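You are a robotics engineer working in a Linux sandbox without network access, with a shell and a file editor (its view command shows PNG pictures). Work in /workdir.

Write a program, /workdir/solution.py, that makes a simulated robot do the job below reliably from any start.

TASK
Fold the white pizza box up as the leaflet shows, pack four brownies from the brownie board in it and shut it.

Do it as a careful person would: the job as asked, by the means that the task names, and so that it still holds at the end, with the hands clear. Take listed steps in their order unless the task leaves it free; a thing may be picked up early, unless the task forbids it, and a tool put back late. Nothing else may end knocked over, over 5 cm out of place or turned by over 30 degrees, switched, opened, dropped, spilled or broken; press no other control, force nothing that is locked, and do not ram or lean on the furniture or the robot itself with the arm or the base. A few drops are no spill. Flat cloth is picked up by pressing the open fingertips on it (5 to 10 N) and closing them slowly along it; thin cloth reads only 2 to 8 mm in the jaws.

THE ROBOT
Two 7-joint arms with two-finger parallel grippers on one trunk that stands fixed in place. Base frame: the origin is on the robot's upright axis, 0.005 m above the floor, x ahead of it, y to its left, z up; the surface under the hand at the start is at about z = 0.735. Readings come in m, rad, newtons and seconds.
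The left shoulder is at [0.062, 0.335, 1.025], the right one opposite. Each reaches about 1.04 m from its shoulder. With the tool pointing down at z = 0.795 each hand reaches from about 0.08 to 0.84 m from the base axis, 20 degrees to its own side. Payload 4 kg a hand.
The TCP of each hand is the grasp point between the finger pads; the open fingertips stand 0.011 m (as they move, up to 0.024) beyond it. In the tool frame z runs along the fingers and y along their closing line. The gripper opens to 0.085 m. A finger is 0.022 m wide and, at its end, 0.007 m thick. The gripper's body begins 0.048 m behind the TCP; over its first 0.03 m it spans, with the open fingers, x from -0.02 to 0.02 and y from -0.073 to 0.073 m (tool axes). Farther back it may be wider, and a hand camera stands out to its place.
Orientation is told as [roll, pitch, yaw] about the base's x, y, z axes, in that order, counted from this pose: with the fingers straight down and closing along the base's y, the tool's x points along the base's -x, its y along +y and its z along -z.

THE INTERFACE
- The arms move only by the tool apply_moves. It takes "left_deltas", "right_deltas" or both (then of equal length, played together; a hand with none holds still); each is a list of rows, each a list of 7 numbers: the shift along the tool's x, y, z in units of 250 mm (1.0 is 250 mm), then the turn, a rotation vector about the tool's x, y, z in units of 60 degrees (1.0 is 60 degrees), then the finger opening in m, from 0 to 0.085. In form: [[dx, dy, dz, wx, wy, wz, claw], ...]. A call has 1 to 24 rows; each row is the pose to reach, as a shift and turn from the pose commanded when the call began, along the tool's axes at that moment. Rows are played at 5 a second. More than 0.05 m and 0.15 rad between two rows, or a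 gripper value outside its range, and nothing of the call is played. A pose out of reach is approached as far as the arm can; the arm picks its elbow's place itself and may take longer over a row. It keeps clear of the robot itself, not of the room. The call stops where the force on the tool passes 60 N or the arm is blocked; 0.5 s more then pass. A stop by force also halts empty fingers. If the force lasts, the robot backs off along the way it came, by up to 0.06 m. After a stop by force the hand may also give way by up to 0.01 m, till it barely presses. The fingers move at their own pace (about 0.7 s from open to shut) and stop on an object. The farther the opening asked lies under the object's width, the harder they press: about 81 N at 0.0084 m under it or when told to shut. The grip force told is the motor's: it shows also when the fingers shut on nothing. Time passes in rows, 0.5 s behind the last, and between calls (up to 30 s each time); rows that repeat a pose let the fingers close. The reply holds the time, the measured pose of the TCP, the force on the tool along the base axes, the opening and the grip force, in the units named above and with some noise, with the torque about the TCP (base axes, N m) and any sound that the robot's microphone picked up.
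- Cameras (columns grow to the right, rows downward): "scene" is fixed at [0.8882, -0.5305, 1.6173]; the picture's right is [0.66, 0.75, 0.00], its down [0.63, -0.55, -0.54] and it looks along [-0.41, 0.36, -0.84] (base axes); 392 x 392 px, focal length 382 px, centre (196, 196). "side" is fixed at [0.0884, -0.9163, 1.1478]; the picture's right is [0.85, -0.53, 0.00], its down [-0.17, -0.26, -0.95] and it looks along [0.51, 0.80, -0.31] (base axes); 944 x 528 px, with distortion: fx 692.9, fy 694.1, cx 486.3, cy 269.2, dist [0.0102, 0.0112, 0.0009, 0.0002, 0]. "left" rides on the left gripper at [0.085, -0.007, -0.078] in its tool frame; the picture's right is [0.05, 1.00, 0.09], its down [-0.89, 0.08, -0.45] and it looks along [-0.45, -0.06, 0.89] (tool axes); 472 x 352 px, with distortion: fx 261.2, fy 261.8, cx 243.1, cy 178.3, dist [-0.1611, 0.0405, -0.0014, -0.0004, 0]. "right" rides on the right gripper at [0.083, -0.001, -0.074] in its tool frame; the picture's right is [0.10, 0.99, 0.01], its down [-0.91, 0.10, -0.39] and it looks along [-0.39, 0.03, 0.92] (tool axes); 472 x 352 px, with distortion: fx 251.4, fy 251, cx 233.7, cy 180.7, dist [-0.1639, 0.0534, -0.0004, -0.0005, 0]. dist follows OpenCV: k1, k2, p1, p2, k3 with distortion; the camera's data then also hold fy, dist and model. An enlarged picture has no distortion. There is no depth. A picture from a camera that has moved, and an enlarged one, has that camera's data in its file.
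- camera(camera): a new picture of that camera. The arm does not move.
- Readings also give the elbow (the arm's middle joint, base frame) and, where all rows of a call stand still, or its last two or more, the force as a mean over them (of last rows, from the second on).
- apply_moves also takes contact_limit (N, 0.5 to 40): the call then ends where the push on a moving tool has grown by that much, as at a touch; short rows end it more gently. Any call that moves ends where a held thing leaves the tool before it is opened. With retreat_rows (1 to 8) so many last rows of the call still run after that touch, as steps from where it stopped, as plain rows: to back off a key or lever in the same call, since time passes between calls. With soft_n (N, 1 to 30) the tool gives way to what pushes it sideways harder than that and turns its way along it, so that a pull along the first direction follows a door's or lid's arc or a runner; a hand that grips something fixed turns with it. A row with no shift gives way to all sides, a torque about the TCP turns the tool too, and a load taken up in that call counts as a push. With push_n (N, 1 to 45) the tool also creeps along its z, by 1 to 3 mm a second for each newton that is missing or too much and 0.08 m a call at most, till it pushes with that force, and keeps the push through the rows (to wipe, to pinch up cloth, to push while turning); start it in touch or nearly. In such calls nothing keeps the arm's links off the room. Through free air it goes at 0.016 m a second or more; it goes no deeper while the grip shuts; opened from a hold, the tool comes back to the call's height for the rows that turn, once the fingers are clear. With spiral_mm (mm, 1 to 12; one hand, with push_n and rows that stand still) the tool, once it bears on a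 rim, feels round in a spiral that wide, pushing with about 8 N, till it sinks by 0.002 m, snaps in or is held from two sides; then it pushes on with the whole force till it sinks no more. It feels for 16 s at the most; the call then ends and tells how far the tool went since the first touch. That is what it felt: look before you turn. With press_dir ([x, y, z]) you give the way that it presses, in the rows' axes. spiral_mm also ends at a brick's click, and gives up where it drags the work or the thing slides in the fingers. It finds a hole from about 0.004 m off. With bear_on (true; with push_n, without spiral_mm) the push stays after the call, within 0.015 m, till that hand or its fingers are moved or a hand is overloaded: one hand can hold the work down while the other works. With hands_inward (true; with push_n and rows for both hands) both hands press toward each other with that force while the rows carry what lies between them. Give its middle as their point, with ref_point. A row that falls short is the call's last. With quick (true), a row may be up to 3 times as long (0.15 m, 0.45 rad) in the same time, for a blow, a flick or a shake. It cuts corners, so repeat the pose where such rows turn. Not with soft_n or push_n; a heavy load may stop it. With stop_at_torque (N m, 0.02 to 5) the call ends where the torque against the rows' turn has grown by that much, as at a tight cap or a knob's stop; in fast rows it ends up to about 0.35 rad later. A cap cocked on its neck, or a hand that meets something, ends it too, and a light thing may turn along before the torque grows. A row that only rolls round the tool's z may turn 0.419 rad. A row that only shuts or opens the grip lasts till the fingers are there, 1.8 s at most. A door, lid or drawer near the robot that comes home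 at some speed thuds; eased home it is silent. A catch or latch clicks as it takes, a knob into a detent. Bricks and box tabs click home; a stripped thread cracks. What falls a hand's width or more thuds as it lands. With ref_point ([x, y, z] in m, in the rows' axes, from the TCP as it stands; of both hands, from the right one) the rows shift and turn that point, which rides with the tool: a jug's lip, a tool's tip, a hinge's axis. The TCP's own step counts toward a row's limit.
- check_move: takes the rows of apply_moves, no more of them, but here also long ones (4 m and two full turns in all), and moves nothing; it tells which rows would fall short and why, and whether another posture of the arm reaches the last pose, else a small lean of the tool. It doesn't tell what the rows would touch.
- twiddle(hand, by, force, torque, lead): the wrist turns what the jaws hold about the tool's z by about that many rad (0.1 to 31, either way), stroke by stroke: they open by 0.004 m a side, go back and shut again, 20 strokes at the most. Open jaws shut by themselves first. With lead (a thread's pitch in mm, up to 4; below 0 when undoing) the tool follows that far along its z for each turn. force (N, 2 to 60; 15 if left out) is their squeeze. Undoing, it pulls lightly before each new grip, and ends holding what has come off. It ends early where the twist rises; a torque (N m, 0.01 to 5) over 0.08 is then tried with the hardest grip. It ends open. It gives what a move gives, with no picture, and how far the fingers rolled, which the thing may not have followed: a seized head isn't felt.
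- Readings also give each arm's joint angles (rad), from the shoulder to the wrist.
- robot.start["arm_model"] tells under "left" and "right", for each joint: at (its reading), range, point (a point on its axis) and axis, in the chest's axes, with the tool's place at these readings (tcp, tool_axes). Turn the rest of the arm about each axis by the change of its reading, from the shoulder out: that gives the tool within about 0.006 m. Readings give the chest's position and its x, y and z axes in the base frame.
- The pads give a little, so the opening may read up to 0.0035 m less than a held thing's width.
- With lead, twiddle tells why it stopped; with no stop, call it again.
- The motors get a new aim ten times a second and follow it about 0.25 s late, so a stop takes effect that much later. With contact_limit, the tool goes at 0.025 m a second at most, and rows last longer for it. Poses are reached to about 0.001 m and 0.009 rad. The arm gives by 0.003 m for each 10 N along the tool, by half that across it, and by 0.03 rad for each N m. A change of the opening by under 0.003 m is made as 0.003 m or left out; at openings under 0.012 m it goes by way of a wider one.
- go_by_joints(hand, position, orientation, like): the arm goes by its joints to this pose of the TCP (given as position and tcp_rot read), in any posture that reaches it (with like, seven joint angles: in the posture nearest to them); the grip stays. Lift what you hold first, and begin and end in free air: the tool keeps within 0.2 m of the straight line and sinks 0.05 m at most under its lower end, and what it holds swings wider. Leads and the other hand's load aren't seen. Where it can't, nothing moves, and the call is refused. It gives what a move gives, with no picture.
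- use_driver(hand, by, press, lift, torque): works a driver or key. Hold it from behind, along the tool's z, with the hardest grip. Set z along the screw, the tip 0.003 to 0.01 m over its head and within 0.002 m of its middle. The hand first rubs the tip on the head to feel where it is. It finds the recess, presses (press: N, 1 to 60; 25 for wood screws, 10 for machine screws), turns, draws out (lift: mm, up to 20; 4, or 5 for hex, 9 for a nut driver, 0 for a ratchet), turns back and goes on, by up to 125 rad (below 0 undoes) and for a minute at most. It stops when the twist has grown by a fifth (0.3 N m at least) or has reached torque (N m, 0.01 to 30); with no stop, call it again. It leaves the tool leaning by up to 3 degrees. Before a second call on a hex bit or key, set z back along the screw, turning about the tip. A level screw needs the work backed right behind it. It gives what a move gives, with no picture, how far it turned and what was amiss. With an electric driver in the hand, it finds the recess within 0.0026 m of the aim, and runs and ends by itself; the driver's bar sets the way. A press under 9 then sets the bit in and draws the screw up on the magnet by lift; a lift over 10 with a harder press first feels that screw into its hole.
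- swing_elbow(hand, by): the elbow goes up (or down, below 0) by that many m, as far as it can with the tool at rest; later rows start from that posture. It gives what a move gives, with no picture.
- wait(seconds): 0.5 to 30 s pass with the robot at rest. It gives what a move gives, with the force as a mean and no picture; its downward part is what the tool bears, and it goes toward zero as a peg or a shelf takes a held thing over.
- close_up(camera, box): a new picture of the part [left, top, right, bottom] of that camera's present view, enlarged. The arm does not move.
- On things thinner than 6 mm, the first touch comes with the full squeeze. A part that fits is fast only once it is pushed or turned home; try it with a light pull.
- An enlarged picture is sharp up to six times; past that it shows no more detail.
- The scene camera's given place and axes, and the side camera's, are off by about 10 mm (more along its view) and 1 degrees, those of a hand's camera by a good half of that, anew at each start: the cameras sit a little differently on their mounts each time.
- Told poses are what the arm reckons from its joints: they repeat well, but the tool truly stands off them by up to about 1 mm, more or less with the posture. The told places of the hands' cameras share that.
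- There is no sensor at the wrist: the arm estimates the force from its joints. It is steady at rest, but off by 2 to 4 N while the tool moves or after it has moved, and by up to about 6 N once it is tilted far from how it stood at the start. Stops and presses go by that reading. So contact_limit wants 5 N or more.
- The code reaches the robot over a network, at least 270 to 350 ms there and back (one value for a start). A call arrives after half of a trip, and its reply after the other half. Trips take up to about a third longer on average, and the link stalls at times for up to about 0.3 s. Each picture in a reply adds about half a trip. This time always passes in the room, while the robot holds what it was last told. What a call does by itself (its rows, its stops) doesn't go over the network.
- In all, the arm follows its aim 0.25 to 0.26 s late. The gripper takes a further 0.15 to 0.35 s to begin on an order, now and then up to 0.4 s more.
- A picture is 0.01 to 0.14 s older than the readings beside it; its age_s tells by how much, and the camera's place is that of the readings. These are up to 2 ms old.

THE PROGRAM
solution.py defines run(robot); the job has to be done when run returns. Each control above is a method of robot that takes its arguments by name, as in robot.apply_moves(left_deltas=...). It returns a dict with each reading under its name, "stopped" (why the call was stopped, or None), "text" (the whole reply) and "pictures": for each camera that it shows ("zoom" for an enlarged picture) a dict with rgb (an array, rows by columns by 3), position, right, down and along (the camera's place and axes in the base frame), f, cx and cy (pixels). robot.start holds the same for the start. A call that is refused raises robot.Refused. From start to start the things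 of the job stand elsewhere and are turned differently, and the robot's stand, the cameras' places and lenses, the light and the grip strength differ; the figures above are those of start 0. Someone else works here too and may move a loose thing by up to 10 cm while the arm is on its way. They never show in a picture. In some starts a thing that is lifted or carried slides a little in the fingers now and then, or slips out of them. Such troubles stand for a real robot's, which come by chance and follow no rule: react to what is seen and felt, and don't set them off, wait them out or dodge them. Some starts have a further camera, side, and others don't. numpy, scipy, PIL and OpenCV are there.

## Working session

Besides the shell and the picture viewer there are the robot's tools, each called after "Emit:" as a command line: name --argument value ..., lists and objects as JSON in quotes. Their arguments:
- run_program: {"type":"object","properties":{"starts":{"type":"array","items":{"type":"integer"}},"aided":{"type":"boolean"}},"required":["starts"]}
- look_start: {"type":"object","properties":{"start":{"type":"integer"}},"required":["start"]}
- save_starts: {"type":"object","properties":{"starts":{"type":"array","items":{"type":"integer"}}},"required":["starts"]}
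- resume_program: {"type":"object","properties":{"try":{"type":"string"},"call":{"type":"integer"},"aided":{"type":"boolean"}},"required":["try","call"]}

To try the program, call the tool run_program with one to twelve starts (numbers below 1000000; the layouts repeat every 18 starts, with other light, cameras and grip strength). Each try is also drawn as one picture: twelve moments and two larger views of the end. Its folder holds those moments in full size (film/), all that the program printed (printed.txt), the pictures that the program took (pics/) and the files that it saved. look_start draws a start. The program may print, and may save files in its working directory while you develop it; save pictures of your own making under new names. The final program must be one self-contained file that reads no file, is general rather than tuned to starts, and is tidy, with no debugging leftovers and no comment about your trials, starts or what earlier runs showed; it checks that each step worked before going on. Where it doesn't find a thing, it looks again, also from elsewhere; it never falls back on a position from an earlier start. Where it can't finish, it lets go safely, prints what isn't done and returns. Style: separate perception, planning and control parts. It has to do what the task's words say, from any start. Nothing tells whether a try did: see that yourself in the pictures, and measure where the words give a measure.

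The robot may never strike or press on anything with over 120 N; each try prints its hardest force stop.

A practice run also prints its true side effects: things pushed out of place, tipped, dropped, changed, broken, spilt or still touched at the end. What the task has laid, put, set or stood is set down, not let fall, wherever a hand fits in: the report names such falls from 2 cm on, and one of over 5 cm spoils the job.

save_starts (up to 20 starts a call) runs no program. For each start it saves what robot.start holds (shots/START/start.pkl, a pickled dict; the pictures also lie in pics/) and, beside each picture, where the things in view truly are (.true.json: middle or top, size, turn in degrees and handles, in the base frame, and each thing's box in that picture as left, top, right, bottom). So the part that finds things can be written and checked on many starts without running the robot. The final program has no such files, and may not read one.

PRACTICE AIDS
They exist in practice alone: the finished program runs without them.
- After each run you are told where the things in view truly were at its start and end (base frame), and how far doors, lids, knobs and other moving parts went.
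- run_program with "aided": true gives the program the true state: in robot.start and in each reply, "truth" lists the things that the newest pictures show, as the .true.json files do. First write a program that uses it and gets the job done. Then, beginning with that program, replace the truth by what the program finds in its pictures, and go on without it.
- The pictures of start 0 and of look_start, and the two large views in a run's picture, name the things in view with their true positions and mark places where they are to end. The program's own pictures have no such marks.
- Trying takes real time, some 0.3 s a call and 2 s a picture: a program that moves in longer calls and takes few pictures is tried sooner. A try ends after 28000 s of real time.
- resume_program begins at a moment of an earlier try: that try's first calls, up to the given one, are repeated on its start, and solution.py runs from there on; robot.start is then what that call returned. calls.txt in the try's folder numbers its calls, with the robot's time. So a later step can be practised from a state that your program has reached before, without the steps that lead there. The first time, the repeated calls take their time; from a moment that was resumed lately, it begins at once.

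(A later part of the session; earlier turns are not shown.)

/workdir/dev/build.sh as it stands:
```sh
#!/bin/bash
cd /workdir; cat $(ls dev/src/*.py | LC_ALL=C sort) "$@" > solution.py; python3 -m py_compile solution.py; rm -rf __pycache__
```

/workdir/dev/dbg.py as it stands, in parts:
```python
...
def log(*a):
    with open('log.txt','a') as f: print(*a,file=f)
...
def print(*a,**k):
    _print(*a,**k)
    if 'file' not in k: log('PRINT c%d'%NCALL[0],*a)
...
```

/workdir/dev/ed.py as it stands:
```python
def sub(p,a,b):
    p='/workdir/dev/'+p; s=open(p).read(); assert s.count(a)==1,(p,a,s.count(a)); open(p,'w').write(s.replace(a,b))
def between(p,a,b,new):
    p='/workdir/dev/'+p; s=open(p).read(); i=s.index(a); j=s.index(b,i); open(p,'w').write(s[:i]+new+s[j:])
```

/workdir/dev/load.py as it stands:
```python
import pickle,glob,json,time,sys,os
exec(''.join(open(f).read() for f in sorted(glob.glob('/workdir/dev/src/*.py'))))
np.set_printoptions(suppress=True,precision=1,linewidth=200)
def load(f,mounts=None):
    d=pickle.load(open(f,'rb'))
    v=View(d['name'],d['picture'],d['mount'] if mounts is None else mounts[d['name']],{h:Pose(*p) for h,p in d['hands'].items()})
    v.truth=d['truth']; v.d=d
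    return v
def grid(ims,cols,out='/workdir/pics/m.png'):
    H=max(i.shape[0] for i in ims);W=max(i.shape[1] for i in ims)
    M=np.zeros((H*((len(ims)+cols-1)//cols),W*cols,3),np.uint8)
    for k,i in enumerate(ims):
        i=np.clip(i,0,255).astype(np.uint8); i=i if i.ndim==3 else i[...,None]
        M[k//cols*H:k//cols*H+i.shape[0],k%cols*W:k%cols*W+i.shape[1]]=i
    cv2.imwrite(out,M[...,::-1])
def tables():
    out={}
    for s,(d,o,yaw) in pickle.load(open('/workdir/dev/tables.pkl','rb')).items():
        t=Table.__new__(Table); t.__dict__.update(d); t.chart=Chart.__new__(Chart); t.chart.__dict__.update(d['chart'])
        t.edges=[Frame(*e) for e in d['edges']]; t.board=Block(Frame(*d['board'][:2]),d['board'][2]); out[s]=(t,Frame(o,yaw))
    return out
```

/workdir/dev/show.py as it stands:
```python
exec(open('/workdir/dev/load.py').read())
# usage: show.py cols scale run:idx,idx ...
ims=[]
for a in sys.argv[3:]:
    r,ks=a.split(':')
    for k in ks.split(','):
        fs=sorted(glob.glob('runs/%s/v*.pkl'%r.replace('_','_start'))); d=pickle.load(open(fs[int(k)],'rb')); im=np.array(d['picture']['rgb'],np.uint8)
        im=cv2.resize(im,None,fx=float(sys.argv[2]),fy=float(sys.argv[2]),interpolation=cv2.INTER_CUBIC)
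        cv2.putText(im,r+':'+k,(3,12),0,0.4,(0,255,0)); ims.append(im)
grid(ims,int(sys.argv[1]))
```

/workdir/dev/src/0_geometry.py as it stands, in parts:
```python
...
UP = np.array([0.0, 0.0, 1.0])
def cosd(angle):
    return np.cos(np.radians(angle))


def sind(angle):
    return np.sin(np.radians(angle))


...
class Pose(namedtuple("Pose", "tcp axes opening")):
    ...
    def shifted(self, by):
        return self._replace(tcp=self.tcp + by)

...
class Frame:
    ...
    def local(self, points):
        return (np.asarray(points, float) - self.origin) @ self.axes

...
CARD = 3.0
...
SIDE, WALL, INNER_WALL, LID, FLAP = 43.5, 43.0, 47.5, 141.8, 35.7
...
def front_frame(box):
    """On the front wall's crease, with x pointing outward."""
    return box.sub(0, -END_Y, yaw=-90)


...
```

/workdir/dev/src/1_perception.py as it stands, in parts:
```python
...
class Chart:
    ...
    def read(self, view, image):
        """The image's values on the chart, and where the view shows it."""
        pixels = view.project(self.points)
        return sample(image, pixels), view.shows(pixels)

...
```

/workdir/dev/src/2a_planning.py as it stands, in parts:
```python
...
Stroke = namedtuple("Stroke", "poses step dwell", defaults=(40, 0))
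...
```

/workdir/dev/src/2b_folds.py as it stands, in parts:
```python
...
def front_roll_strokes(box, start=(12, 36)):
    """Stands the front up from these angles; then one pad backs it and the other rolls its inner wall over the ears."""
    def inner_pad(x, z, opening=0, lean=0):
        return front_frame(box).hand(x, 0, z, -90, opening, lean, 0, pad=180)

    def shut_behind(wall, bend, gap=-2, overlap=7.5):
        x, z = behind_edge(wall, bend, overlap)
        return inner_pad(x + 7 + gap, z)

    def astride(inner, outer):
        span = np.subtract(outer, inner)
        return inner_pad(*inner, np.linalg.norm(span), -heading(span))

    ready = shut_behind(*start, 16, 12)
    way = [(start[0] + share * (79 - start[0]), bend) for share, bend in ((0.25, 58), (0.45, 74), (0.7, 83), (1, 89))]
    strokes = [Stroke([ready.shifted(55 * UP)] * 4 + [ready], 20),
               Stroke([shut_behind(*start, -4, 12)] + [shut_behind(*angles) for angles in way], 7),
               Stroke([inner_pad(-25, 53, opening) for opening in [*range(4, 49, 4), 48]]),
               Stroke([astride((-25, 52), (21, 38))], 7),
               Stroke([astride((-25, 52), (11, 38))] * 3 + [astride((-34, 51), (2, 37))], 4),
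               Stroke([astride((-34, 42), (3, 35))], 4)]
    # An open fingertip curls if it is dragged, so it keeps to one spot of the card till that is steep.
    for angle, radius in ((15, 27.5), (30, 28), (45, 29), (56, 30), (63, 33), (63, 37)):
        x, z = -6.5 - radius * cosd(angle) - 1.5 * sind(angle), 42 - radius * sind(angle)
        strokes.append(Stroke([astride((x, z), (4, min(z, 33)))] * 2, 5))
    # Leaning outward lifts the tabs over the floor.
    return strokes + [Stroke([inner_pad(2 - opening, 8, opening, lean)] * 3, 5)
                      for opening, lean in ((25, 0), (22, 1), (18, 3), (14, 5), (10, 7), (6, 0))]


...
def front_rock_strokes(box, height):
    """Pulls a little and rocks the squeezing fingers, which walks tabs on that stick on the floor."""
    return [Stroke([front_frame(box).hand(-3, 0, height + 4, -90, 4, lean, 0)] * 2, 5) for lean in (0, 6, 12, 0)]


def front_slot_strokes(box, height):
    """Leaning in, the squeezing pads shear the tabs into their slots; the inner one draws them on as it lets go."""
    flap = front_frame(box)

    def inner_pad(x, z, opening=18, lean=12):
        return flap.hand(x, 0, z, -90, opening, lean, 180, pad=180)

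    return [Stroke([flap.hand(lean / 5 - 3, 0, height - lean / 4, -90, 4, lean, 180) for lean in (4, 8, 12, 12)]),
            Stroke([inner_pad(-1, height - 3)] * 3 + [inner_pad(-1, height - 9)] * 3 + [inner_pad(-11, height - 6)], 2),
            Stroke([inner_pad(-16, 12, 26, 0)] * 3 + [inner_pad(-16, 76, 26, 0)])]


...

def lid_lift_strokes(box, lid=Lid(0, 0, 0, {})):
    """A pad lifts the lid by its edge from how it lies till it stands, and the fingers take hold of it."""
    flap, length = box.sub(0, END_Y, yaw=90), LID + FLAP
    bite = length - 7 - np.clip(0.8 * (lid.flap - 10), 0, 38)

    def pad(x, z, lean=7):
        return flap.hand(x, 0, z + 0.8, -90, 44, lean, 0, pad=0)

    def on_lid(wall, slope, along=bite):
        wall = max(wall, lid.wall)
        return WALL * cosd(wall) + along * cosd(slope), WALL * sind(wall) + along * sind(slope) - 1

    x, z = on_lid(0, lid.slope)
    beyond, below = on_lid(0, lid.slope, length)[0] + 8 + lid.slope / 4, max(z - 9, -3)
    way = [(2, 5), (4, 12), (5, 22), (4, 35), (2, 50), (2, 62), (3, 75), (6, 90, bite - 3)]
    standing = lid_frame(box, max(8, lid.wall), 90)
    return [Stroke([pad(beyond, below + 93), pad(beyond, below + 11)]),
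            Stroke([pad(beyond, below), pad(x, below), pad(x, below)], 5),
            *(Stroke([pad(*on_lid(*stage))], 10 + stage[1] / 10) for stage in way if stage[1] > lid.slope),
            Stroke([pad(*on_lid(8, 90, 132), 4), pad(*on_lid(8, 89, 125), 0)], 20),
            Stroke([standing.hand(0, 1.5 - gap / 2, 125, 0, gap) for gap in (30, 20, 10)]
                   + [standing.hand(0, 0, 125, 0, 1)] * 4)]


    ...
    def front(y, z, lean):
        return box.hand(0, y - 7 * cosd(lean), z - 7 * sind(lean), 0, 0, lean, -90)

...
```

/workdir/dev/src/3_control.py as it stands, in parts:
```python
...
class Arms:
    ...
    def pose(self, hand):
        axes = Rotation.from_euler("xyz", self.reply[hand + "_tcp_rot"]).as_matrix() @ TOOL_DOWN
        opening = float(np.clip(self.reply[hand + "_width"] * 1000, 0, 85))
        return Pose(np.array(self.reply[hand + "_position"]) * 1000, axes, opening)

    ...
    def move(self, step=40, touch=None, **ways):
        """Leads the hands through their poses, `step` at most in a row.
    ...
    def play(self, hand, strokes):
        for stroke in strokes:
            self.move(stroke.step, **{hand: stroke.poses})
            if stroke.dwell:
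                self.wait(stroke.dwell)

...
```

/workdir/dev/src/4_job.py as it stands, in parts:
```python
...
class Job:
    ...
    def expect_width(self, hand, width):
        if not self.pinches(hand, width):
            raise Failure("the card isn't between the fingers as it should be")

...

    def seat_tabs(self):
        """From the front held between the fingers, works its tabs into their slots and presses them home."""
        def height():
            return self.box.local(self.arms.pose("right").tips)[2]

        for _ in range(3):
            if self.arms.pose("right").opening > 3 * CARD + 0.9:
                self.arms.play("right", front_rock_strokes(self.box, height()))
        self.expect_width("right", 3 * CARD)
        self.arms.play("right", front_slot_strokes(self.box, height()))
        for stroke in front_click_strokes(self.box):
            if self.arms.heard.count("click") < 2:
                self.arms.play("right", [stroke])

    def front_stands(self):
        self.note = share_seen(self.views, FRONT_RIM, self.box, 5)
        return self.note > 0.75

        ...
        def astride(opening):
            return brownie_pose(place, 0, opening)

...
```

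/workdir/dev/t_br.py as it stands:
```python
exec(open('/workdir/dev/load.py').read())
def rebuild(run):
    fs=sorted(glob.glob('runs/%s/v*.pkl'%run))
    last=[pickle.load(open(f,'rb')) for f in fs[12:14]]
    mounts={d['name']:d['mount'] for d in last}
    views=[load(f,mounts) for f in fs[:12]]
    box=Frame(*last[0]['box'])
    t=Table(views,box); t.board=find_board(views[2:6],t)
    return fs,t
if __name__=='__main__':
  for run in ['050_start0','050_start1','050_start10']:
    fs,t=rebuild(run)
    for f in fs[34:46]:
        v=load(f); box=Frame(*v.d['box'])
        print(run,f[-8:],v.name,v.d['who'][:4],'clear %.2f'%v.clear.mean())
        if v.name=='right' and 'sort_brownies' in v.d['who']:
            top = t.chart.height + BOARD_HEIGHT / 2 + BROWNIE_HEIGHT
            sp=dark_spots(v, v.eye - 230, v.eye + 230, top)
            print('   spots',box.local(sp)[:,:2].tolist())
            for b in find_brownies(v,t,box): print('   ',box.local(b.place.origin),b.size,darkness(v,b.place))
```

```bash
cd /workdir; for r in runs/131_start* runs/117_start*; do echo -n "${r#runs/}: "; grep -B1 -m1 front_stands $r/log.txt | head -1 | awk '{printf "%s ", $5}'; grep -E "tab\(" $r/log.txt | grep -m1 "w9\." | awk '{print $1,$3}'; done; python3 - <<'EOF'
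import pickle,glob
d=pickle.load(open(glob.glob('/workdir/shots/*/start.pkl')[0],'rb'))
m=d['arm_model']['right']
print([j['range'] for j in (m['joints'] if 'joints' in m else m)])
EOF
```

```text
131_start72: 488,105,735,-94 c167 v40
131_start73: 538,154,740,-94 c170 v40
131_start74: 422,254,734,-104 c172 v40
131_start75: 520,153,734,-95 c178 v44
131_start76: 511,155,740,-94 c170 v40
131_start77: 450,220,749,-95 c179 v40
131_start78: 511,186,749,-94 c170 v40
131_start79: 521,122,744,-95 c174 v40
131_start80: 522,177,739,-94 c167 v40
131_start81: 520,181,750,-95 c170 v40
131_start82: 572,102,730,-95 c168 v40
131_start83: 540,101,740,-95 c173 v40
117_start54: 499,88,735,-84 c166 v40
117_start55: 541,151,740,-95 c167 v40
117_start56: 418,252,734,-104 c167 v40
117_start57: 117_start61: 521,119,744,-95 c166 v40
117_start64: 117_start66: 511,181,748,-95 c173 v40
117_start69: 528,153,739,-95 c172 v42Traceback (most recent call last):
  File "<stdin>", line 4, in <module>
TypeError: string indices must be integers, not 'str'
```

```bash
cd /workdir; cat > /tmp/e.py <<'EOF'
exec(open('dev/ed.py').read())
between('src/2b_folds.py','def front_slot_strokes','def lid_lift_strokes','''def along_front(box, z, lean=62, x=-1.5, opening=14):
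    """The inner pad on the inner wall, and the hand lying over along the front."""
    return front_frame(box).hand(x, -lean / 3, z, -90, opening, lean, 90, pad=180)


def front_seat_strokes(box):
    """One pad keeps the tabs over their slots, while the palm presses ever harder on the top of the front."""
    return [Stroke([along_front(box, 9, 0, -3)] * 3 + [along_front(box, 17, 31, -3), along_front(box, 25, 62, -3)]),
            *(Stroke([along_front(box, z)] * 2, 4) for z in (-3, -8, -13))]


def front_release_strokes(box):
    return [Stroke([along_front(box, 25)] * 2 + [along_front(box, 25, 62, -14, 22)] * 3, 10),
            Stroke([along_front(box, 75, 0, -14, 22)], 20)]


''')
sub('src/2b_folds.py','''               Stroke([inner_pad(-25, 53, opening) for opening in [*range(4, 49, 4), 48]]),
               Stroke([astride((-25, 52), (21, 38))], 7),
               Stroke([astride((-25, 52), (11, 38))] * 3 + [astride((-34, 51), (2, 37))], 4),
               Stroke([astride((-34, 42), (3, 35))], 4)]
''','''               Stroke([inner_pad(-25, 53, opening) for opening in [*range(4, 49, 4), 48]])]
    if start[1] > 75:
        # A front that has been rolled before already hangs over the ears.
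        x, z = WALL * cosd(start[0]) + 13, WALL * sind(start[0])
        ready = astride((x - 38, z + 19), (x, z))
        strokes = [Stroke([ready.shifted(55 * UP)] * 4 + [ready], 15)]
    strokes += [Stroke([astride((-25, 52), (21, 38))], 7),
                Stroke([astride((-25, 52), (11, 38))] * 3 + [astride((-34, 51), (2, 37))], 4),
                Stroke([astride((-34, 42), (3, 35))], 4)]
''')
between('src/4_job.py','    def seat_tabs','    def front_stands','''    def seat_tabs(self):
        """From the front held between the fingers, works its tabs over their slots and presses them home."""
        for _ in range(3):
            hand = self.arms.pose("right")
            if hand.opening > 3 * CARD + 0.9:
                self.arms.play("right", front_rock_strokes(self.box, self.box.local(hand.tips)[2]))
        self.expect_width("right", 3 * CARD)
        for stroke in front_seat_strokes(self.box):
            if self.arms.heard.count("click") < 2:
                self.arms.play("right", [stroke])
        self.arms.play("right", front_release_strokes(self.box))

''')
EOF
python3 /tmp/e.py; sed -n 1,58p dev/src/2b_folds.py | grep -n "def " 
```

```text
4:def pressing_pose(box, x, y, camera, lean, toward):
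10:def side_strokes(box, side, camera):
15:    def pad(x, z):
28:def ear_strokes(box, side, end):
32:    def behind(angle, up=16):
44:def upright_strokes(box, side):
48:    def tips(x, z):
55:def behind_edge(wall, bend, overlap):
```

```bash
cd /workdir; cat > /tmp/e.py <<'EOF'
exec(open('dev/ed.py').read())
between('src/2b_folds.py','def front_seat_strokes','def front_release_strokes','''def front_seat_strokes(box):
    """One pad keeps the tabs over their slots, while the palm presses on the top of the front."""
    return [Stroke([along_front(box, 9, 0, -3)] * 3 + [along_front(box, 17, 31, -3), along_front(box, 25, 62, -3)]),
            Stroke([along_front(box, -3)] * 2, 4)]


''')
sub('src/4_job.py','''        for stroke in front_seat_strokes(self.box):
            if self.arms.heard.count("click") < 2:
                self.arms.play("right", [stroke])
''','''        self.arms.play("right", front_seat_strokes(self.box))
        for level in (-8, -13):
            if self.arms.heard.count("click") < 2:
                self.arms.move(4, right=[along_front(self.box, level)] * 2)
''')
between('src/2b_folds.py','    ready = shut_behind(*start, 16, 12)','    strokes += [Stroke([astride((-25, 52), (21, 38))], 7),','''    if start[1] < 75:
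        ready = shut_behind(*start, 16, 12)
        way = [(start[0] + share * (79 - start[0]), bend) for share, bend in ((0.25, 58), (0.45, 74), (0.7, 83), (1, 89))]
        strokes = [Stroke([ready.shifted(55 * UP)] * 4 + [ready], 20),
                   Stroke([shut_behind(*start, -4, 12)] + [shut_behind(*angles) for angles in way], 7),
                   Stroke([inner_pad(-25, 53, opening) for opening in [*range(4, 49, 4), 48]])]
    else:
        # A front that has been rolled and has sprung back already hangs over the ears.
        x, z = WALL * cosd(start[0]) + 13, WALL * sind(start[0])
        ready = astride((x - 38, z + 19), (x, z))
        strokes = [Stroke([ready.shifted(55 * UP)] * 4 + [ready], 15)]
''')
EOF
python3 /tmp/e.py; python3 dev/resume.py 131_81:42:185 '
j.station=None; j.attempt(j.lock_front); _print(true_angles(j)); _print(A.reply["right_joint angles"])
' 131_74:38:172,117_54:38:166,131_82:38:168 '
J=lambda:np.round(A.reply["right_joint angles"],1)
A.commanded["right"]=A.wanted["right"]=A.commanded["right"].opened(6)
_print(J())
for s in front_seat_strokes(j.box)+front_release_strokes(j.box): A.play("right",[s]); _print(tab(j),J())
j.clear("right"); j.locate(); _print(J())
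'
```

```text
[('131_81:42:185', 413.8), ('131_74:38:172', 373.8), ('117_54:38:166', 373.6), ('131_82:38:168', 376.0)]
```

Emit:
resume_program --try "131_start81" --call 185 --aided true

```text
start 81: the program ran to its end; ended at 414 s after 0 calls; force stops 0; side effects: none; picture: runs/136_start81/film.png
truly, at the start (base frame, m): white pizza box middle [0.597, 0.124, 0.751], turned -3.0 degrees; brownie middle [0.549, -0.224, 0.775], turned 73.0 degrees; white pizza box inside top [0.597, 0.126, 0.753], turned -3.0 degrees; brownie middle [0.648, -0.216, 0.775], turned -81.0 degrees; brownie middle [0.511, -0.166, 0.775], turned -146.0 degrees; brownie middle [0.588, -0.127, 0.775], turned 32.0 degrees; white pizza box left side middle [0.489, 0.131, 0.751], turned to 0.0 degrees (shut 90.0, open 0.0); white pizza box left back ear middle [0.495, 0.228, 0.751], turned to 0.0 degrees (shut 90.0, open 0.0); white pizza box left front ear middle [0.484, 0.03, 0.751], turned to -0.0 degrees (shut 90.0, open 0.0); brownie board middle [0.575, -0.18, 0.756], turned 104.0 degrees; white pizza box back wall middle [0.603, 0.222, 0.751], turned to -0.0 degrees (shut 90.0, open 0.0); white pizza box left lid wing middle [0.511, 0.324, 0.751], turned to 0.0 degrees (shut 90.0, open 0.0); white pizza box front wall middle [0.592, 0.026, 0.751], turned to -0.0 degrees (shut 90.0, open 0.0); white pizza box wall top middle [0.59, 0.001, 0.751], turned to -0.0 degrees (shut 90.0, open 0.0); white pizza box inner wall middle [0.589, -0.023, 0.751], turned to 0.0 degrees (shut 90.0, open 0.0); white pizza box lid middle [0.609, 0.315, 0.751], turned to 0.0 degrees (shut 90.0, open 0.0)
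truly, at the end (base frame, m): white pizza box middle [0.52, 0.181, 0.751], turned -95.0 degrees; brownie middle [0.549, -0.224, 0.775], turned 73.0 degrees; white pizza box inside top [0.522, 0.181, 0.753], turned -95.0 degrees; brownie middle [0.648, -0.216, 0.775], turned -81.0 degrees; brownie middle [0.511, -0.166, 0.775], turned -146.0 degrees; brownie middle [0.588, -0.127, 0.775], turned 32.0 degrees; white pizza box left back ear middle [0.598, 0.24, 0.776], turned to 92.5 degrees (shut 90.0, open 0.0); white pizza box right back ear middle [0.586, 0.11, 0.775], turned to 92.6 degrees (shut 90.0, open 0.0); white pizza box left side middle [0.528, 0.271, 0.773], turned to 81.0 degrees (shut 90.0, open 0.0); white pizza box right side middle [0.512, 0.092, 0.773], turned to 83.0 degrees (shut 90.0, open 0.0); white pizza box left front ear middle [0.448, 0.251, 0.777], turned to 80.2 degrees (shut 90.0, open 0.0); white pizza box right lid wing middle [0.705, 0.066, 0.751], turned to 0.3 degrees (shut 90.0, open 0.0); white pizza box inner wall middle [0.437, 0.189, 0.8], turned to 64.5 degrees (shut 90.0, open 0.0); white pizza box back wall middle [0.618, 0.172, 0.751], turned to 0.0 degrees (shut 90.0, open 0.0); white pizza box left lid wing middle [0.722, 0.261, 0.751], turned to 0.0 degrees (shut 90.0, open 0.0); white pizza box right front ear middle [0.438, 0.126, 0.776], turned to 81.7 degrees (shut 90.0, open 0.0)
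truly, parts that move: white pizza box left side turns from 90 (shut) to 0 (open) degrees: 0 at the start, 0 to 89.9 on the way, 81 at the end; white pizza box left back ear turns from 90 (shut) to 0 (open) degrees: 0 at the start, 0 to 92.5 on the way, 92.5 at the end; white pizza box left front ear turns from 90 (shut) to 0 (open) degrees: -0 at the start, -0 to 92.3 on the way, 80.2 at the end; white pizza box back wall turns from 90 (shut) to 0 (open) degrees: -0 at the start, -0 to 2.5 on the way, 0 at the end; white pizza box left lid wing turns from 90 (shut) to 0 (open) degrees: 0 at the start, 0 to 0 on the way, 0 at the end; white pizza box front wall turns from 90 (shut) to 0 (open) degrees: -0 at the start, -0 to 90.7 on the way, 51.7 at the end; white pizza box wall top turns from 90 (shut) to 0 (open) degrees: -0 at the start, -0 to 71.5 on the way, 41.2 at the end; white pizza box inner wall turns from 90 (shut) to 0 (open) degrees: 0 at the start, 0 to 110.2 on the way, 64.5 at the end
FAILED need at least one array to concatenate
```

Emit:
resume_program --try "131_start74" --call 172 --aided true

```text
start 74: the program ran to its end; ended at 395 s after 9 calls; force stops 0; side effects: none; picture: runs/137_start74/film.png
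truly, at the start (base frame, m): white pizza box middle [0.477, 0.198, 0.736], turned -92.0 degrees; brownie middle [0.445, -0.039, 0.761], turned -142.0 degrees; white pizza box inside top [0.479, 0.198, 0.737], turned -92.0 degrees; brownie middle [0.419, -0.147, 0.761], turned 60.0 degrees; brownie middle [0.504, -0.207, 0.761], turned -25.0 degrees; brownie middle [0.539, -0.077, 0.761], turned -102.0 degrees; brownie board middle [0.472, -0.126, 0.741], turned 67.0 degrees; box leaflet middle [0.759, -0.16, 0.867], turned -87.0 degrees; white pizza box back wall middle [0.575, 0.195, 0.736], turned to -0.0 degrees (shut 90.0, open 0.0); white pizza box left side middle [0.481, 0.306, 0.736], turned to 0.0 degrees (shut 90.0, open 0.0); white pizza box left back ear middle [0.579, 0.302, 0.736], turned to 0.0 degrees (shut 90.0, open 0.0); white pizza box front wall middle [0.379, 0.202, 0.736], turned to -0.0 degrees (shut 90.0, open 0.0); white pizza box right side middle [0.473, 0.09, 0.736], turned to 0.0 degrees (shut 90.0, open 0.0); white pizza box wall top middle [0.354, 0.203, 0.736], turned to -0.0 degrees (shut 90.0, open 0.0); white pizza box left front ear middle [0.381, 0.31, 0.736], turned to -0.0 degrees (shut 90.0, open 0.0); white pizza box right back ear middle [0.57, 0.087, 0.736], turned to 0.0 degrees (shut 90.0, open 0.0)
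truly, at the end (base frame, m): white pizza box middle [0.421, 0.254, 0.736], turned -104.0 degrees; brownie middle [0.445, -0.039, 0.761], turned -142.0 degrees; white pizza box inside top [0.422, 0.253, 0.738], turned -104.0 degrees; brownie middle [0.419, -0.147, 0.761], turned 60.0 degrees; brownie middle [0.504, -0.207, 0.761], turned -25.0 degrees; brownie middle [0.539, -0.077, 0.761], turned -102.0 degrees; white pizza box left side middle [0.442, 0.338, 0.758], turned to 89.1 degrees (shut 90.0, open 0.0); white pizza box left back ear middle [0.506, 0.296, 0.758], turned to 92.4 degrees (shut 90.0, open 0.0); white pizza box right back ear middle [0.475, 0.175, 0.758], turned to 92.7 degrees (shut 90.0, open 0.0); white pizza box left front ear middle [0.364, 0.33, 0.758], turned to 89.5 degrees (shut 90.0, open 0.0); white pizza box wall top middle [0.349, 0.272, 0.779], turned to 88.7 degrees (shut 90.0, open 0.0); white pizza box right side middle [0.399, 0.17, 0.758], turned to 89.1 degrees (shut 90.0, open 0.0); white pizza box inner wall middle [0.353, 0.271, 0.758], turned to 90.3 degrees (shut 90.0, open 0.0); white pizza box right lid wing middle [0.584, 0.11, 0.736], turned to 0.0 degrees (shut 90.0, open 0.0); white pizza box back wall middle [0.516, 0.229, 0.736], turned to 0.0 degrees (shut 90.0, open 0.0); white pizza box front wall middle [0.346, 0.273, 0.758], turned to 89.3 degrees (shut 90.0, open 0.0)
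truly, parts that move: white pizza box back wall turns from 90 (shut) to 0 (open) degrees: -0 at the start, -0.1 to -0 on the way, 0 at the end; white pizza box left side turns from 90 (shut) to 0 (open) degrees: 0 at the start, 0 to 138.7 on the way, 89.1 at the end; white pizza box left back ear turns from 90 (shut) to 0 (open) degrees: 0 at the start, -9.1 to 171.7 on the way, 92.4 at the end; white pizza box front wall turns from 90 (shut) to 0 (open) degrees: -0 at the start, -0 to 91.4 on the way, 89.3 at the end; white pizza box right side turns from 90 (shut) to 0 (open) degrees: 0 at the start, 0 to 140.1 on the way, 89.1 at the end; white pizza box wall top turns from 90 (shut) to 0 (open) degrees: -0 at the start, -0 to 98.3 on the way, 88.7 at the end; white pizza box left front ear turns from 90 (shut) to 0 (open) degrees: -0 at the start, -9.1 to 142.4 on the way, 89.5 at the end; white pizza box right back ear turns from 90 (shut) to 0 (open) degrees: 0 at the start, -11.9 to 172 on the way, 92.7 at the end
[ 1.   1.1 -0.2  0.8  0.2  1.2  0.1]
89.6/78.6/101.8 tab(-6.06 1.93) w15.1 F(-5,-2)  [ 0.8  1.1 -0.3  2.   0.2 -0.9  0.3]
89.4/90.2/90.4 tab(-6.05 0.64) w14.8 F(-6,34) click, click [ 0.8  1.1 -0.3  2.   0.2 -0.9  0.3]
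89.3/88.7/90.3 tab(-7.27 0.84) w22.4 F(0,0)  [ 0.8  1.1 -0.3  2.   0.3 -0.9  0.3]
89.3/88.7/90.3 tab(-7.27 0.84) w22.4 F(-1,0)  [ 1.1  1.1 -0.2  0.8  0.1  1.3  0.1]
[ 0.5  0.7 -0.4  1.2  0.1  1.1  0.8]
```

```bash
cd /workdir; python3 dev/resume.py 131_81:42:185 '
j.locate(); j.attempt(j.lock_front); _print(true_angles(j)); _print(A.reply["right_joint angles"])
'
```

```text
[('131_81:42:185', 413.8)]
```

Emit:
resume_program --try "131_start81" --call 185 --aided true

```text
start 81: the program ran to its end; ended at 482 s after 38 calls; force stops 0; side effects: none; picture: runs/138_start81/film.png
truly, at the start (base frame, m): white pizza box middle [0.597, 0.124, 0.751], turned -3.0 degrees; brownie middle [0.549, -0.224, 0.775], turned 73.0 degrees; white pizza box inside top [0.597, 0.126, 0.753], turned -3.0 degrees; brownie middle [0.648, -0.216, 0.775], turned -81.0 degrees; brownie middle [0.511, -0.166, 0.775], turned -146.0 degrees; brownie middle [0.588, -0.127, 0.775], turned 32.0 degrees; white pizza box left side middle [0.489, 0.131, 0.751], turned to 0.0 degrees (shut 90.0, open 0.0); white pizza box left back ear middle [0.495, 0.228, 0.751], turned to 0.0 degrees (shut 90.0, open 0.0); white pizza box left front ear middle [0.484, 0.03, 0.751], turned to -0.0 degrees (shut 90.0, open 0.0); brownie board middle [0.575, -0.18, 0.756], turned 104.0 degrees; white pizza box back wall middle [0.603, 0.222, 0.751], turned to -0.0 degrees (shut 90.0, open 0.0); white pizza box left lid wing middle [0.511, 0.324, 0.751], turned to 0.0 degrees (shut 90.0, open 0.0); white pizza box front wall middle [0.592, 0.026, 0.751], turned to -0.0 degrees (shut 90.0, open 0.0); white pizza box wall top middle [0.59, 0.001, 0.751], turned to -0.0 degrees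 (shut 90.0, open 0.0); white pizza box inner wall middle [0.589, -0.023, 0.751], turned to 0.0 degrees (shut 90.0, open 0.0); white pizza box lid middle [0.609, 0.315, 0.751], turned to 0.0 degrees (shut 90.0, open 0.0)
truly, at the end (base frame, m): white pizza box middle [0.52, 0.181, 0.751], turned -95.0 degrees; brownie middle [0.549, -0.224, 0.775], turned 73.0 degrees; white pizza box inside top [0.522, 0.181, 0.753], turned -95.0 degrees; brownie middle [0.648, -0.216, 0.775], turned -81.0 degrees; brownie middle [0.511, -0.166, 0.775], turned -146.0 degrees; brownie middle [0.588, -0.127, 0.775], turned 32.0 degrees; white pizza box left back ear middle [0.598, 0.237, 0.773], turned to 92.5 degrees (shut 90.0, open 0.0); white pizza box right back ear middle [0.586, 0.112, 0.773], turned to 92.5 degrees (shut 90.0, open 0.0); white pizza box left side middle [0.528, 0.268, 0.773], turned to 88.9 degrees (shut 90.0, open 0.0); white pizza box right side middle [0.512, 0.094, 0.773], turned to 88.9 degrees (shut 90.0, open 0.0); white pizza box left front ear middle [0.452, 0.247, 0.773], turned to 89.5 degrees (shut 90.0, open 0.0); white pizza box right lid wing middle [0.704, 0.065, 0.751], turned to 0.3 degrees (shut 90.0, open 0.0); white pizza box wall top middle [0.447, 0.188, 0.795], turned to 82.2 degrees (shut 90.0, open 0.0); white pizza box back wall middle [0.618, 0.172, 0.751], turned to 0.0 degrees (shut 90.0, open 0.0); white pizza box left lid wing middle [0.722, 0.261, 0.751], turned to 0.0 degrees (shut 90.0, open 0.0); white pizza box right front ear middle [0.442, 0.128, 0.773], turned to 89.5 degrees (shut 90.0, open 0.0)
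truly, parts that move: white pizza box left side turns from 90 (shut) to 0 (open) degrees: 0 at the start, 0 to 88.9 on the way, 88.9 at the end; white pizza box left back ear turns from 90 (shut) to 0 (open) degrees: 0 at the start, 0 to 92.5 on the way, 92.5 at the end; white pizza box left front ear turns from 90 (shut) to 0 (open) degrees: -0 at the start, -0 to 91.1 on the way, 89.5 at the end; white pizza box back wall turns from 90 (shut) to 0 (open) degrees: -0 at the start, -0 to -0 on the way, 0 at the end; white pizza box left lid wing turns from 90 (shut) to 0 (open) degrees: 0 at the start, 0 to 0 on the way, 0 at the end; white pizza box front wall turns from 90 (shut) to 0 (open) degrees: -0 at the start, -0 to 90.6 on the way, 89.4 at the end; white pizza box wall top turns from 90 (shut) to 0 (open) degrees: -0 at the start, -0 to 82.2 on the way, 82.2 at the end; white pizza box inner wall turns from 90 (shut) to 0 (open) degrees: 0 at the start, 0 to 119.6 on the way, 96.7 at the end
{'LBE': 92, 'RBE': 92, 'LS': 89, 'RS': 89, 'LFE': 90, 'RLW': 0, 'WT': 82, 'BW': 0, 'LLW': 0, 'RFE': 90}
[0.347, 0.82, -0.424, 0.883, 0.096, 1.33, 0.932]
```

```bash
cd /workdir; grep "tab(\|!" runs/138*/log.txt | cut -c1-120;  awk '/close_in/{f=1} f' runs/131_start76/log.txt | grep -v "locate\|slide_to" | head -34 | cut -c1-150
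```

```text
  ! c20 stopped in row 2 (right hand): the held thing left the tool; the commanded pose is now the measured one 
c28 t458 v5 play r w9.2 g50 z7 90.5/60.3/119.2 tab(-6.05 3.77) w9.2 F(-4,2)  e(0.9 -0.4 -0.7 0.2) FW=90 IW=119 LFE=89 LS
  ! c30 click, click
c30 t464 v5 play r w13.9 g0 z19 90.6/80.4/98.5 tab(-7.25 1.62) w13.9 F(-1,36) click, click e(0.9 -0.4 -0.7 0.2) IW=98 WT
c32 t469 v5 play r w22.1 g0 z75 89.4/82.2/96.7 tab(-7.28 1.57) w22.1 F(0,0)  e(0.9 -0.4 -0.7 0.2) 
c290 t652 v65 close_in (1,-1,14 y0 s42.8/45 t0)(0,-1,14 y0 s42.4/45 t0) e(0.4 -1.0 0.1 0.4) 
c296 t663 v65 take sq4.3 (0,-1,14 y0 s45.0/45 t0) e(0.4 -1.0 0.1 0.4) 
c299 t668 v67 lift 0.0 g0.8(-1,0,23 y0 s40.7/45 t0) e(0.4 -1.0 0.1 0.4) 
c301 t679 v67 grip_force 1.2(0,-3,15 y0 s40.7/45 t0) e(0.4 -1.0 0.1 0.4) 
c303 t683 v67 play r w40.7 g1 e(0.4 -1.0 0.1 0.4) 
c315 t700 v72 close_in (0,0,14 y-1 s42.8/45 t0)(0,-1,14 y-1 s42.8/45 t0) e(0.4 -1.1 0.1 0.3) 
  ! c320 stopped in row 1 (right hand): the held thing left the tool; the commanded pose is now the measured one 
c322 t712 v72 take sq2.9 (0,-1,15 y0 s45.0/45 t0) e(0.4 -1.1 0.1 0.3) 
c325 t717 v74 lift 0.5 g0.6(-1,-1,25 y0 s42.1/45 t0) e(0.4 -1.1 0.1 0.3) 
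c327 t726 v74 grip_force 0.8(-1,-3,14 y0 s42.1/45 t0) e(0.4 -1.1 0.1 0.3) 
c331 t731 v74 grip_force 0.8(0,-3,15 y0 s42.1/45 t0) e(0.4 -1.1 0.1 0.3) 
c333 t734 v74 play r w42.1 g0 e(0.4 -1.1 0.1 0.3) 
c345 t751 v79 close_in (0,0,14 y-1 s42.4/45 t0)(0,-1,14 y-2 s42.8/45 t0) e(0.4 -0.9 0.1 0.4) 
  ! c350 stopped in row 1 (right hand): the held thing left the tool; the commanded pose is now the measured one 
c352 t763 v79 take sq3.8 (0,-1,14 y-1 s45.0/45 t0) e(0.4 -0.9 0.1 0.4) 
c355 t768 v81 lift 0.0 g0.8(0,-1,24 y-1 s41.2/45 t0) e(0.4 -0.9 0.1 0.4) 
c357 t776 v81 grip_force 0.6(0,-3,14 y0 s41.2/45 t0) e(0.4 -0.9 0.1 0.4) 
c361 t781 v81 grip_force 0.8(0,-3,14 y0 s41.2/45 t0) e(0.4 -0.9 0.1 0.4) 
c363 t784 v81 play r w41.2 g0 e(0.4 -0.9 0.1 0.4) 
c383 t813 v88 close_in (-19,-65,14 y-1 s42.8/45 t0)(-15,-64,14 y6 s47.4/45 t0) e(0.6 -0.8 0.1 0.4) 
PRINT c383 Trying again: the brownie isn't where it was.
c396 t834 v93 close_in (0,-1,14 y1 s42.8/45 t0)(0,-1,14 y1 s41.9/45 t0) e(0.5 -0.8 0.1 0.4) 
c402 t850 v93 take sq4.3 (0,-1,14 y0 s45.0/45 t0) e(0.5 -0.8 0.1 0.4) 
c405 t855 v95 lift 0.0 g1.4(0,-1,23 y0 s40.5/45 t0) e(0.5 -0.8 0.1 0.4) 
c407 t864 v95 grip_force 1.9(0,-1,13 y0 s40.5/45 t0) e(0.5 -0.8 0.1 0.4) 
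c409 t867 v95 play r w40.5 g1 e(0.5 -0.8 0.1 0.4) 
c418 t882 v98 play l w0.0 g69 e(0.4 -0.9 0.1 0.3) 
c419 t884 v98 play r w0.0 g68 e(0.4 -0.9 0.1 0.3) 
c420 t889 v98 play l w0.0 g69 e(0.4 -3.2 0.1 0.3) BW=76 L=55
c421 t892 v98 play l w0.0 g68 e(0.4 -3.2 0.1 0.3) BW=87 L=66
c423 t901 v98 play l w65.1 g0 e(0.4 -3.2 0.1 0.3) BW=83 L=71 LBE=89 RBE=89
c424 t904 v98 play r w0.0 g67 e(0.4 -3.2 0.1 0.3) 
c425 t908 v98 play r w0.0 g68 e(0.4 1.3 0.1 0.3) LF=100
c426 t910 v98 play r w0.0 g68 e(-0.1 2.2 0.1 0.3) L=81 LF=106
```

```bash
cd /workdir; for a in 290 315 345 396; do sed -n "$a,$((a+8))p" runs/131_start76/calls.txt | awk '{if(p)printf "%.1f ",$2-p; p=$2}'; echo; done; python3 dev/show.py 3 1.1 131_76:66,73,80,94,95 
```

```text
1.8 2.6 1.6 1.4 1.8 1.3 0.3 5.2 
1.7 2.6 1.5 1.5 1.8 1.0 1.3 0.3 
1.7 2.6 1.5 1.4 1.5 1.0 1.4 0.3 
1.7 2.7 1.5 5.7 2.2 1.3 0.3 5.1 
```

View /workdir/pics/m.png

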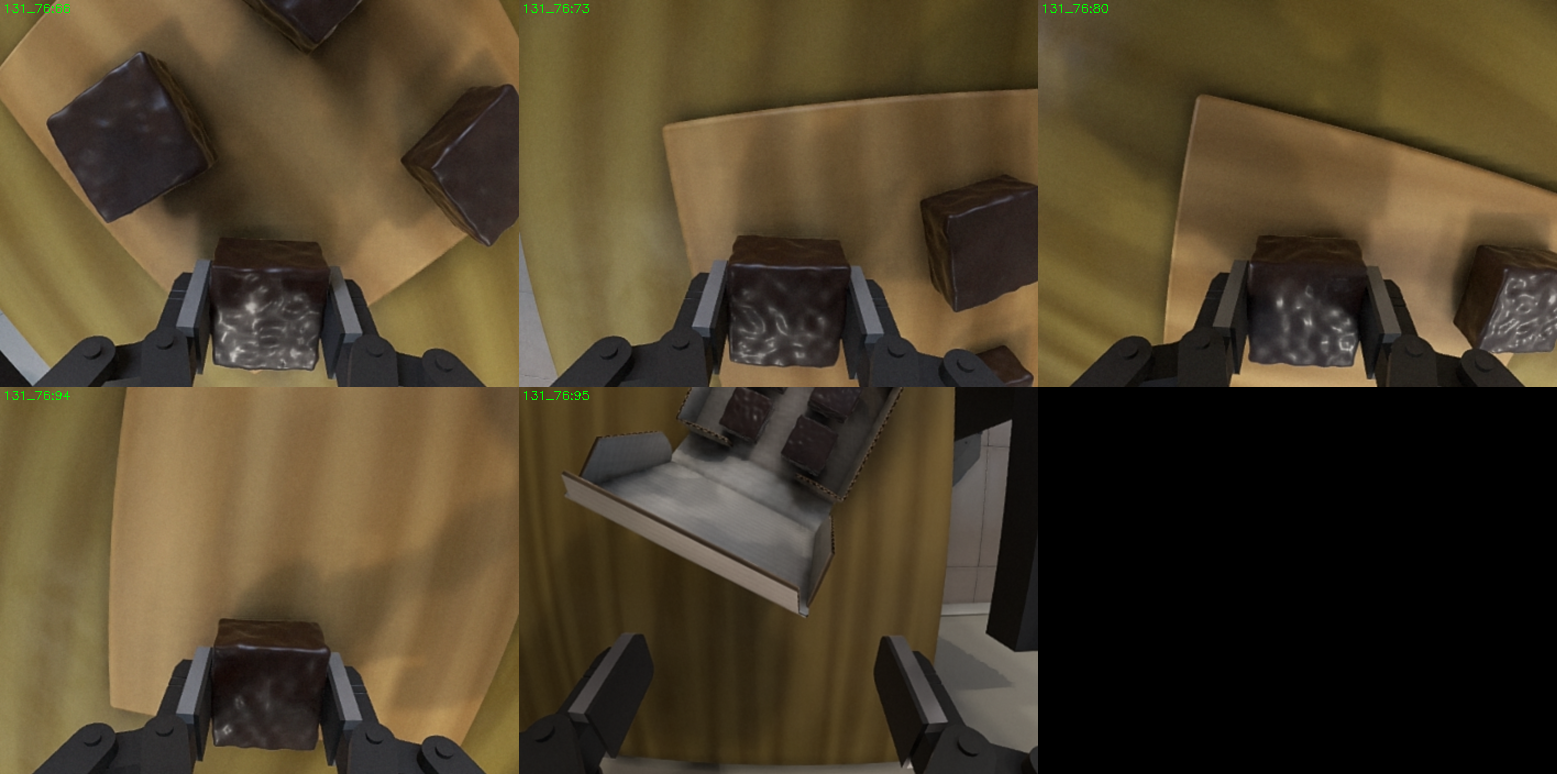

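```bash
cd /workdir; cat > solution.py <<'EOF'
def run(robot):
    print(robot.start['text'][:900])
EOF
```

```text
(no output)
```

Emit:
resume_program --try "131_start76" --call 400

```text
start 76: the program ran to its end; ended at 847 s after 0 calls; force stops 0; side effects: brownie broken; brownie is still touched; picture: runs/139_start76/film.png
truly, at the start (base frame, m): white pizza box middle [0.48, 0.111, 0.742], turned -115.0 degrees; brownie middle [0.436, -0.258, 0.766], turned 90.0 degrees; white pizza box inside top [0.481, 0.11, 0.744], turned -115.0 degrees; brownie middle [0.517, -0.233, 0.766], turned 20.0 degrees; brownie middle [0.548, -0.327, 0.766], turned 18.0 degrees; brownie middle [0.45, -0.334, 0.766], turned 149.0 degrees; brownie board middle [0.492, -0.274, 0.747], turned 10.0 degrees; white pizza box right side middle [0.434, 0.013, 0.742], turned to 0.0 degrees (shut 90.0, open 0.0); white pizza box front wall middle [0.391, 0.153, 0.742], turned to -0.0 degrees (shut 90.0, open 0.0); white pizza box wall top middle [0.369, 0.164, 0.742], turned to -0.0 degrees (shut 90.0, open 0.0); white pizza box right front ear middle [0.343, 0.056, 0.742], turned to -0.0 degrees (shut 90.0, open 0.0); white pizza box back wall middle [0.569, 0.069, 0.742], turned to -0.0 degrees (shut 90.0, open 0.0); white pizza box inner wall middle [0.346, 0.174, 0.742], turned to 0.0 degrees (shut 90.0, open 0.0); white pizza box right back ear middle [0.522, -0.029, 0.742], turned to 0.0 degrees (shut 90.0, open 0.0); white pizza box left side middle [0.526, 0.209, 0.742], turned to 0.0 degrees (shut 90.0, open 0.0); white pizza box left front ear middle [0.435, 0.251, 0.742], turned to -0.0 degrees (shut 90.0, open 0.0)
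truly, at the end (base frame, m): white pizza box middle [0.458, 0.171, 0.742], turned -27.0 degrees; brownie middle [0.444, 0.221, 0.757], turned 152.0 degrees; white pizza box inside top [0.459, 0.173, 0.744], turned -27.0 degrees; brownie middle [0.506, 0.188, 0.757], turned 63.0 degrees; brownie middle [0.416, 0.167, 0.757], turned 63.0 degrees; brownie middle [0.479, -0.328, 0.766], turned 18.0 degrees; brownie board middle [0.492, -0.274, 0.747], turned 10.0 degrees; white pizza box lid flap middle [0.525, 0.301, 0.917], turned to 49.2 degrees (shut 90.0, open 0.0); white pizza box left lid wing middle [0.441, 0.314, 0.842], turned to 93.8 degrees (shut 90.0, open 0.0); white pizza box lid middle [0.52, 0.29, 0.834], turned to 39.9 degrees (shut 90.0, open 0.0); white pizza box right lid wing middle [0.585, 0.24, 0.842], turned to 92.7 degrees (shut 90.0, open 0.0); box leaflet middle [0.782, -0.345, 0.874], turned -86.0 degrees; white pizza box left back ear middle [0.436, 0.264, 0.764], turned to 92.5 degrees (shut 90.0, open 0.0); white pizza box back wall middle [0.502, 0.255, 0.754], turned to 32.8 degrees (shut 90.0, open 0.0); white pizza box right back ear middle [0.547, 0.206, 0.764], turned to 92.5 degrees (shut 90.0, open 0.0); white pizza box left side middle [0.381, 0.211, 0.764], turned to 88.5 degrees (shut 90.0, open 0.0)
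truly, parts that move: white pizza box right side turns from 90 (shut) to 0 (open) degrees: 0 at the start, 0 to 140.9 on the way, 88.6 at the end; white pizza box front wall turns from 90 (shut) to 0 (open) degrees: -0 at the start, -0 to 91.7 on the way, 89.4 at the end; white pizza box wall top turns from 90 (shut) to 0 (open) degrees: -0 at the start, -0 to 98.9 on the way, 80.2 at the end; white pizza box right front ear turns from 90 (shut) to 0 (open) degrees: -0 at the start, -13.6 to 142.6 on the way, 89.5 at the end; white pizza box back wall turns from 90 (shut) to 0 (open) degrees: -0 at the start, -0.4 to 82.7 on the way, 32.8 at the end; white pizza box inner wall turns from 90 (shut) to 0 (open) degrees: 0 at the start, 0 to 109.4 on the way, 98.7 at the end; white pizza box right back ear turns from 90 (shut) to 0 (open) degrees: 0 at the start, -13.6 to 172 on the way, 92.5 at the end; white pizza box left side turns from 90 (shut) to 0 (open) degrees: 0 at the start, 0 to 137.9 on the way, 88.5 at the end
time: 846.5
left_position: [0.4799, 0.3998, 1.0308]
left_tcp_rot: [-0.005, 0.002, 2.094]
left_ft_force: [-1.2, 0.9, -0.8]
left_wrist_torque: [-0.07, -0.16, -0.1]
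left_width: 0.0851
left_grip_force: 0.1
left_joint angles: [-0.438, 0.319, -0.37, 1.548, 0.12, 1.29, 1.1]
left_elbow: [0.1751, 0.39, 1.425]
right_position: [0.4793, -0.3291, 0.7787]
right_tcp_rot: [0.0, 0.138, -1.274]
right_ft_force: [0.7, -0.3, 0.4]
right_wrist_torque: [0.05, -0.05, -0.27]
right_width: 0.0444
right_grip_force: 0.2
right_joint angles: [0.106, 0.695, 0.295, 1.904, -0.504, 0.688, 2.409]
right_elbow: [0.33, -0.3068, 1.3471]
right joints allow a turn about the tool's z of: [6.109, -2.094]
chest position: [-0.0, -0.0001, 1.0248]
chest axes: [[1.0, 0.0, 0.0], [0.0, 1.0, 0.0], [0.0, 0.0, 1.0]]
```

```bash
cd /workdir; grep -n "BROWNIE_SIZES" dev/src/0_geometry.py; ls runs/139_start76 runs/139_start76/film; for r in runs/131_start* runs/117_start* runs/130*; do python3 - $r <<'EOF'
import sys,re
r=sys.argv[1]
T={int(l.split()[0]):float(l.split()[1]) for l in open(r+'/calls.txt') if l.split()[0].isdigit()}
L=open(r+'/log.txt').read().split('\n'); o=[]
for l in L:
    if ' close_in ' in l: a=int(l.split()[0][1:])
    if ' take ' in l:
        b=int(l.split()[0][1:]); o.append(' '.join('%.1f'%(T[k]-T[k-1]) for k in range(a+4,b+('117' in r))))
if '130' in r: k=sorted(T); o=[' '.join('%.1f'%(T[b]-T[a]) for a,b in zip(k,k[1:]) if T[b]-T[a]>2.3)]
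print(r[5:],' | '.join(o))
EOF
done
```

```text
177:BROWNIE_HEIGHT, BROWNIE_SIZES = 26.0, (41, 54)
runs/139_start76:
calls.txt
film
film.png
printed.txt
solution.py

runs/139_start76/film:
00_0s.png
01_33s.png
02_80s.png
03_105s.png
04_152s.png
05_202s.png
06_282s.png
07_351s.png
08_490s.png
09_613s.png
10_803s.png
11_847s.png
131_start72 1.2 1.5 | 1.4 1.5 | 1.5 2.2 | 1.5 1.9
131_start73 1.3 1.5 | 1.3 1.5 | 1.4 1.3 | 1.2 1.5
131_start74 1.4 1.5 1.0 | 1.2 1.1 | 1.3 0.9 | 1.2 1.2
131_start75 1.4 1.5 | 1.6 1.4 | 1.5 1.3 | 1.2 1.4
131_start76 1.4 1.8 | 1.5 1.8 1.0 | 1.4 1.5 1.0 | 5.7 2.2
131_start77 1.4 1.2 | 1.4 1.4 | 1.4 1.4 | 1.2 2.2
131_start78 1.5 1.4 | 1.4 1.4 | 1.2 1.2 | 1.2 1.4
131_start79 1.3 1.2 | 1.4 1.3 | 1.5 1.2 | 1.4 1.5
131_start80 1.2 1.3 | 1.2 1.0 | 1.3 1.2 | 1.4 1.5 | 1.2 1.5
131_start81 
131_start82 1.5 1.3 | 1.6 1.4 | 1.6 1.4 | 1.6 1.4
131_start83 5.9 1.2 | 1.4 1.6 | 1.5 1.3 | 2.1 1.5
117_start54 3.4 | 3.6 | 3.4 | 4.2 | 3.5
117_start55 3.6 | 3.4 | 3.9 | 3.2 | 3.4 | 3.4
117_start56 3.4 | 3.5 | 3.4 | 3.2
117_start57 
117_start61 3.4 | 3.6 | 3.4 | 3.4
117_start64 
117_start66 3.2 | 3.4 | 4.0 | 3.4
117_start69 3.5 | 3.5 | 3.2 | 3.3
130_start55 8.8 3.5 5.7 3.5 3.5 3.5 4.2 3.5 4.2 2.6 2.5 6.7 2.5 2.8 3.4 6.8 3.4 3.2 6.3 4.8 2.8 4.4 3.3 5.9 2.4 2.8 3.4 6.9 2.6 5.7 5.8 2.8 2.9 2.8 2.3 2.8 3.3 3.2 2.3 2.5 6.3 6.0 2.7 2.9 2.5 2.3 2.8 3.2 3.4 5.7 4.9 2.5 4.4 4.4 2.3 4.4 2.7 4.7 2.5 5.3 3.4 4.3 4.4 5.1 6.4 2.8 5.8 2.6 2.8 2.6 6.4 11.9 2.6 4.2 5.0 6.1 2.4 2.3 2.4 2.4 5.6 11.6 2.6 4.3 5.6 6.1 2.4 2.5 5.8 8.5 3.0 2.4 4.4 2.7 2.4 2.9 2.9 2.7
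```

```bash
cd /workdir; python3 - <<'EOF'
r='runs/130_start55'
C=[l.split() for l in open(r+'/calls.txt') if l.split()[0].isdigit()]
L=[l for l in open(r+'/log.txt').read().split('\n') if l.split(' ')[0] in('two','small','big','tiny')]
its=[];cur=[]
for a,b in zip(C,C[1:]):
    if int(b[0])<=276: continue
    d=float(b[1])-float(a[1])
    if b[3]=='wait': its.append(cur); cur=[]
    elif b[3]=='camera': cur=[]
    else: cur.append('%.1f'%d)
print(len(its),len(L))
for i,l in zip(its,L):
    if max(map(float,i))>2.3 or '[' in l or '!' in l: print(l,' ',*i)
EOF
```

```text
104 104
two 5 6:2>47:0!   1.5 1.4 1.5
two 7 10:1>39:11[-2.6]   1.6 1.4 1.5
small 25 10:16>39:19!   1.6 1.4 1.5
small 26 10:11>39:15!   1.6 1.2 1.5
small 45 10:21>39:15!   1.5 1.4 1.5
small 47 6:8>43:19!   1.5 1.4 1.4
big 0 6:9>58:16!   1.6 1.4 1.8
big 7 6:8>28:34!,65:23   1.5 1.4 2.1
big 10 6:7>61:14!   1.5 1.5 1.8
big 15 10:8>21:144!,73:21   1.5 1.5 1.5
big 19 6:8>54:14!   1.5 1.4 1.7
big 22 6:3>39:18!,65:19   1.5 1.3 2.3
big 26 10:2>61:10   1.6 1.3 2.7
big 28 13:1>61:9!   1.7 1.2 1.9
big 31 13:0>65:19[-1.0]   1.5 1.1 1.6
big 33 6:0>58:1!   1.5 1.4 2.0
big 35 6:1>54:0[-4.4]   1.5 1.5 1.5
tiny 6 6:4>21:12!>21:4>43:17!   1.5 1.4 1.3 1.1 1.5
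tiny 8 6:7>21:4!>25:14>-16:15!,36:0   1.7 1.4 1.5 1.0 1.5
tiny 11 10:0>10:0>10:1>39:11[-3.0]   1.5 1.4 1.0 1.0 1.6
```

```bash
cd /workdir; python3 dev/resume.py 131_76:92:399 '
J=lambda:(A.reply["time"],A.reply["right_joint angles"],A.reply["right_position"],A.reply["right_width"],A.reply["right_grip_force"])
_print(J()); size=94*41/90+2.2
p=A.commanded["right"].opened(size+4); A.commanded["right"]=A.wanted["right"]=p
q=p.opened(size-1); q=q.shifted(p.tips-q.tips)
A.send({"right":[q]},{}); _print(J()); _print([l for l in A.reply["text"].split("\n") if not l.startswith(("left_","right_","chest"))])
'
```

```text
[('131_76:92:399', 840.8)]
```

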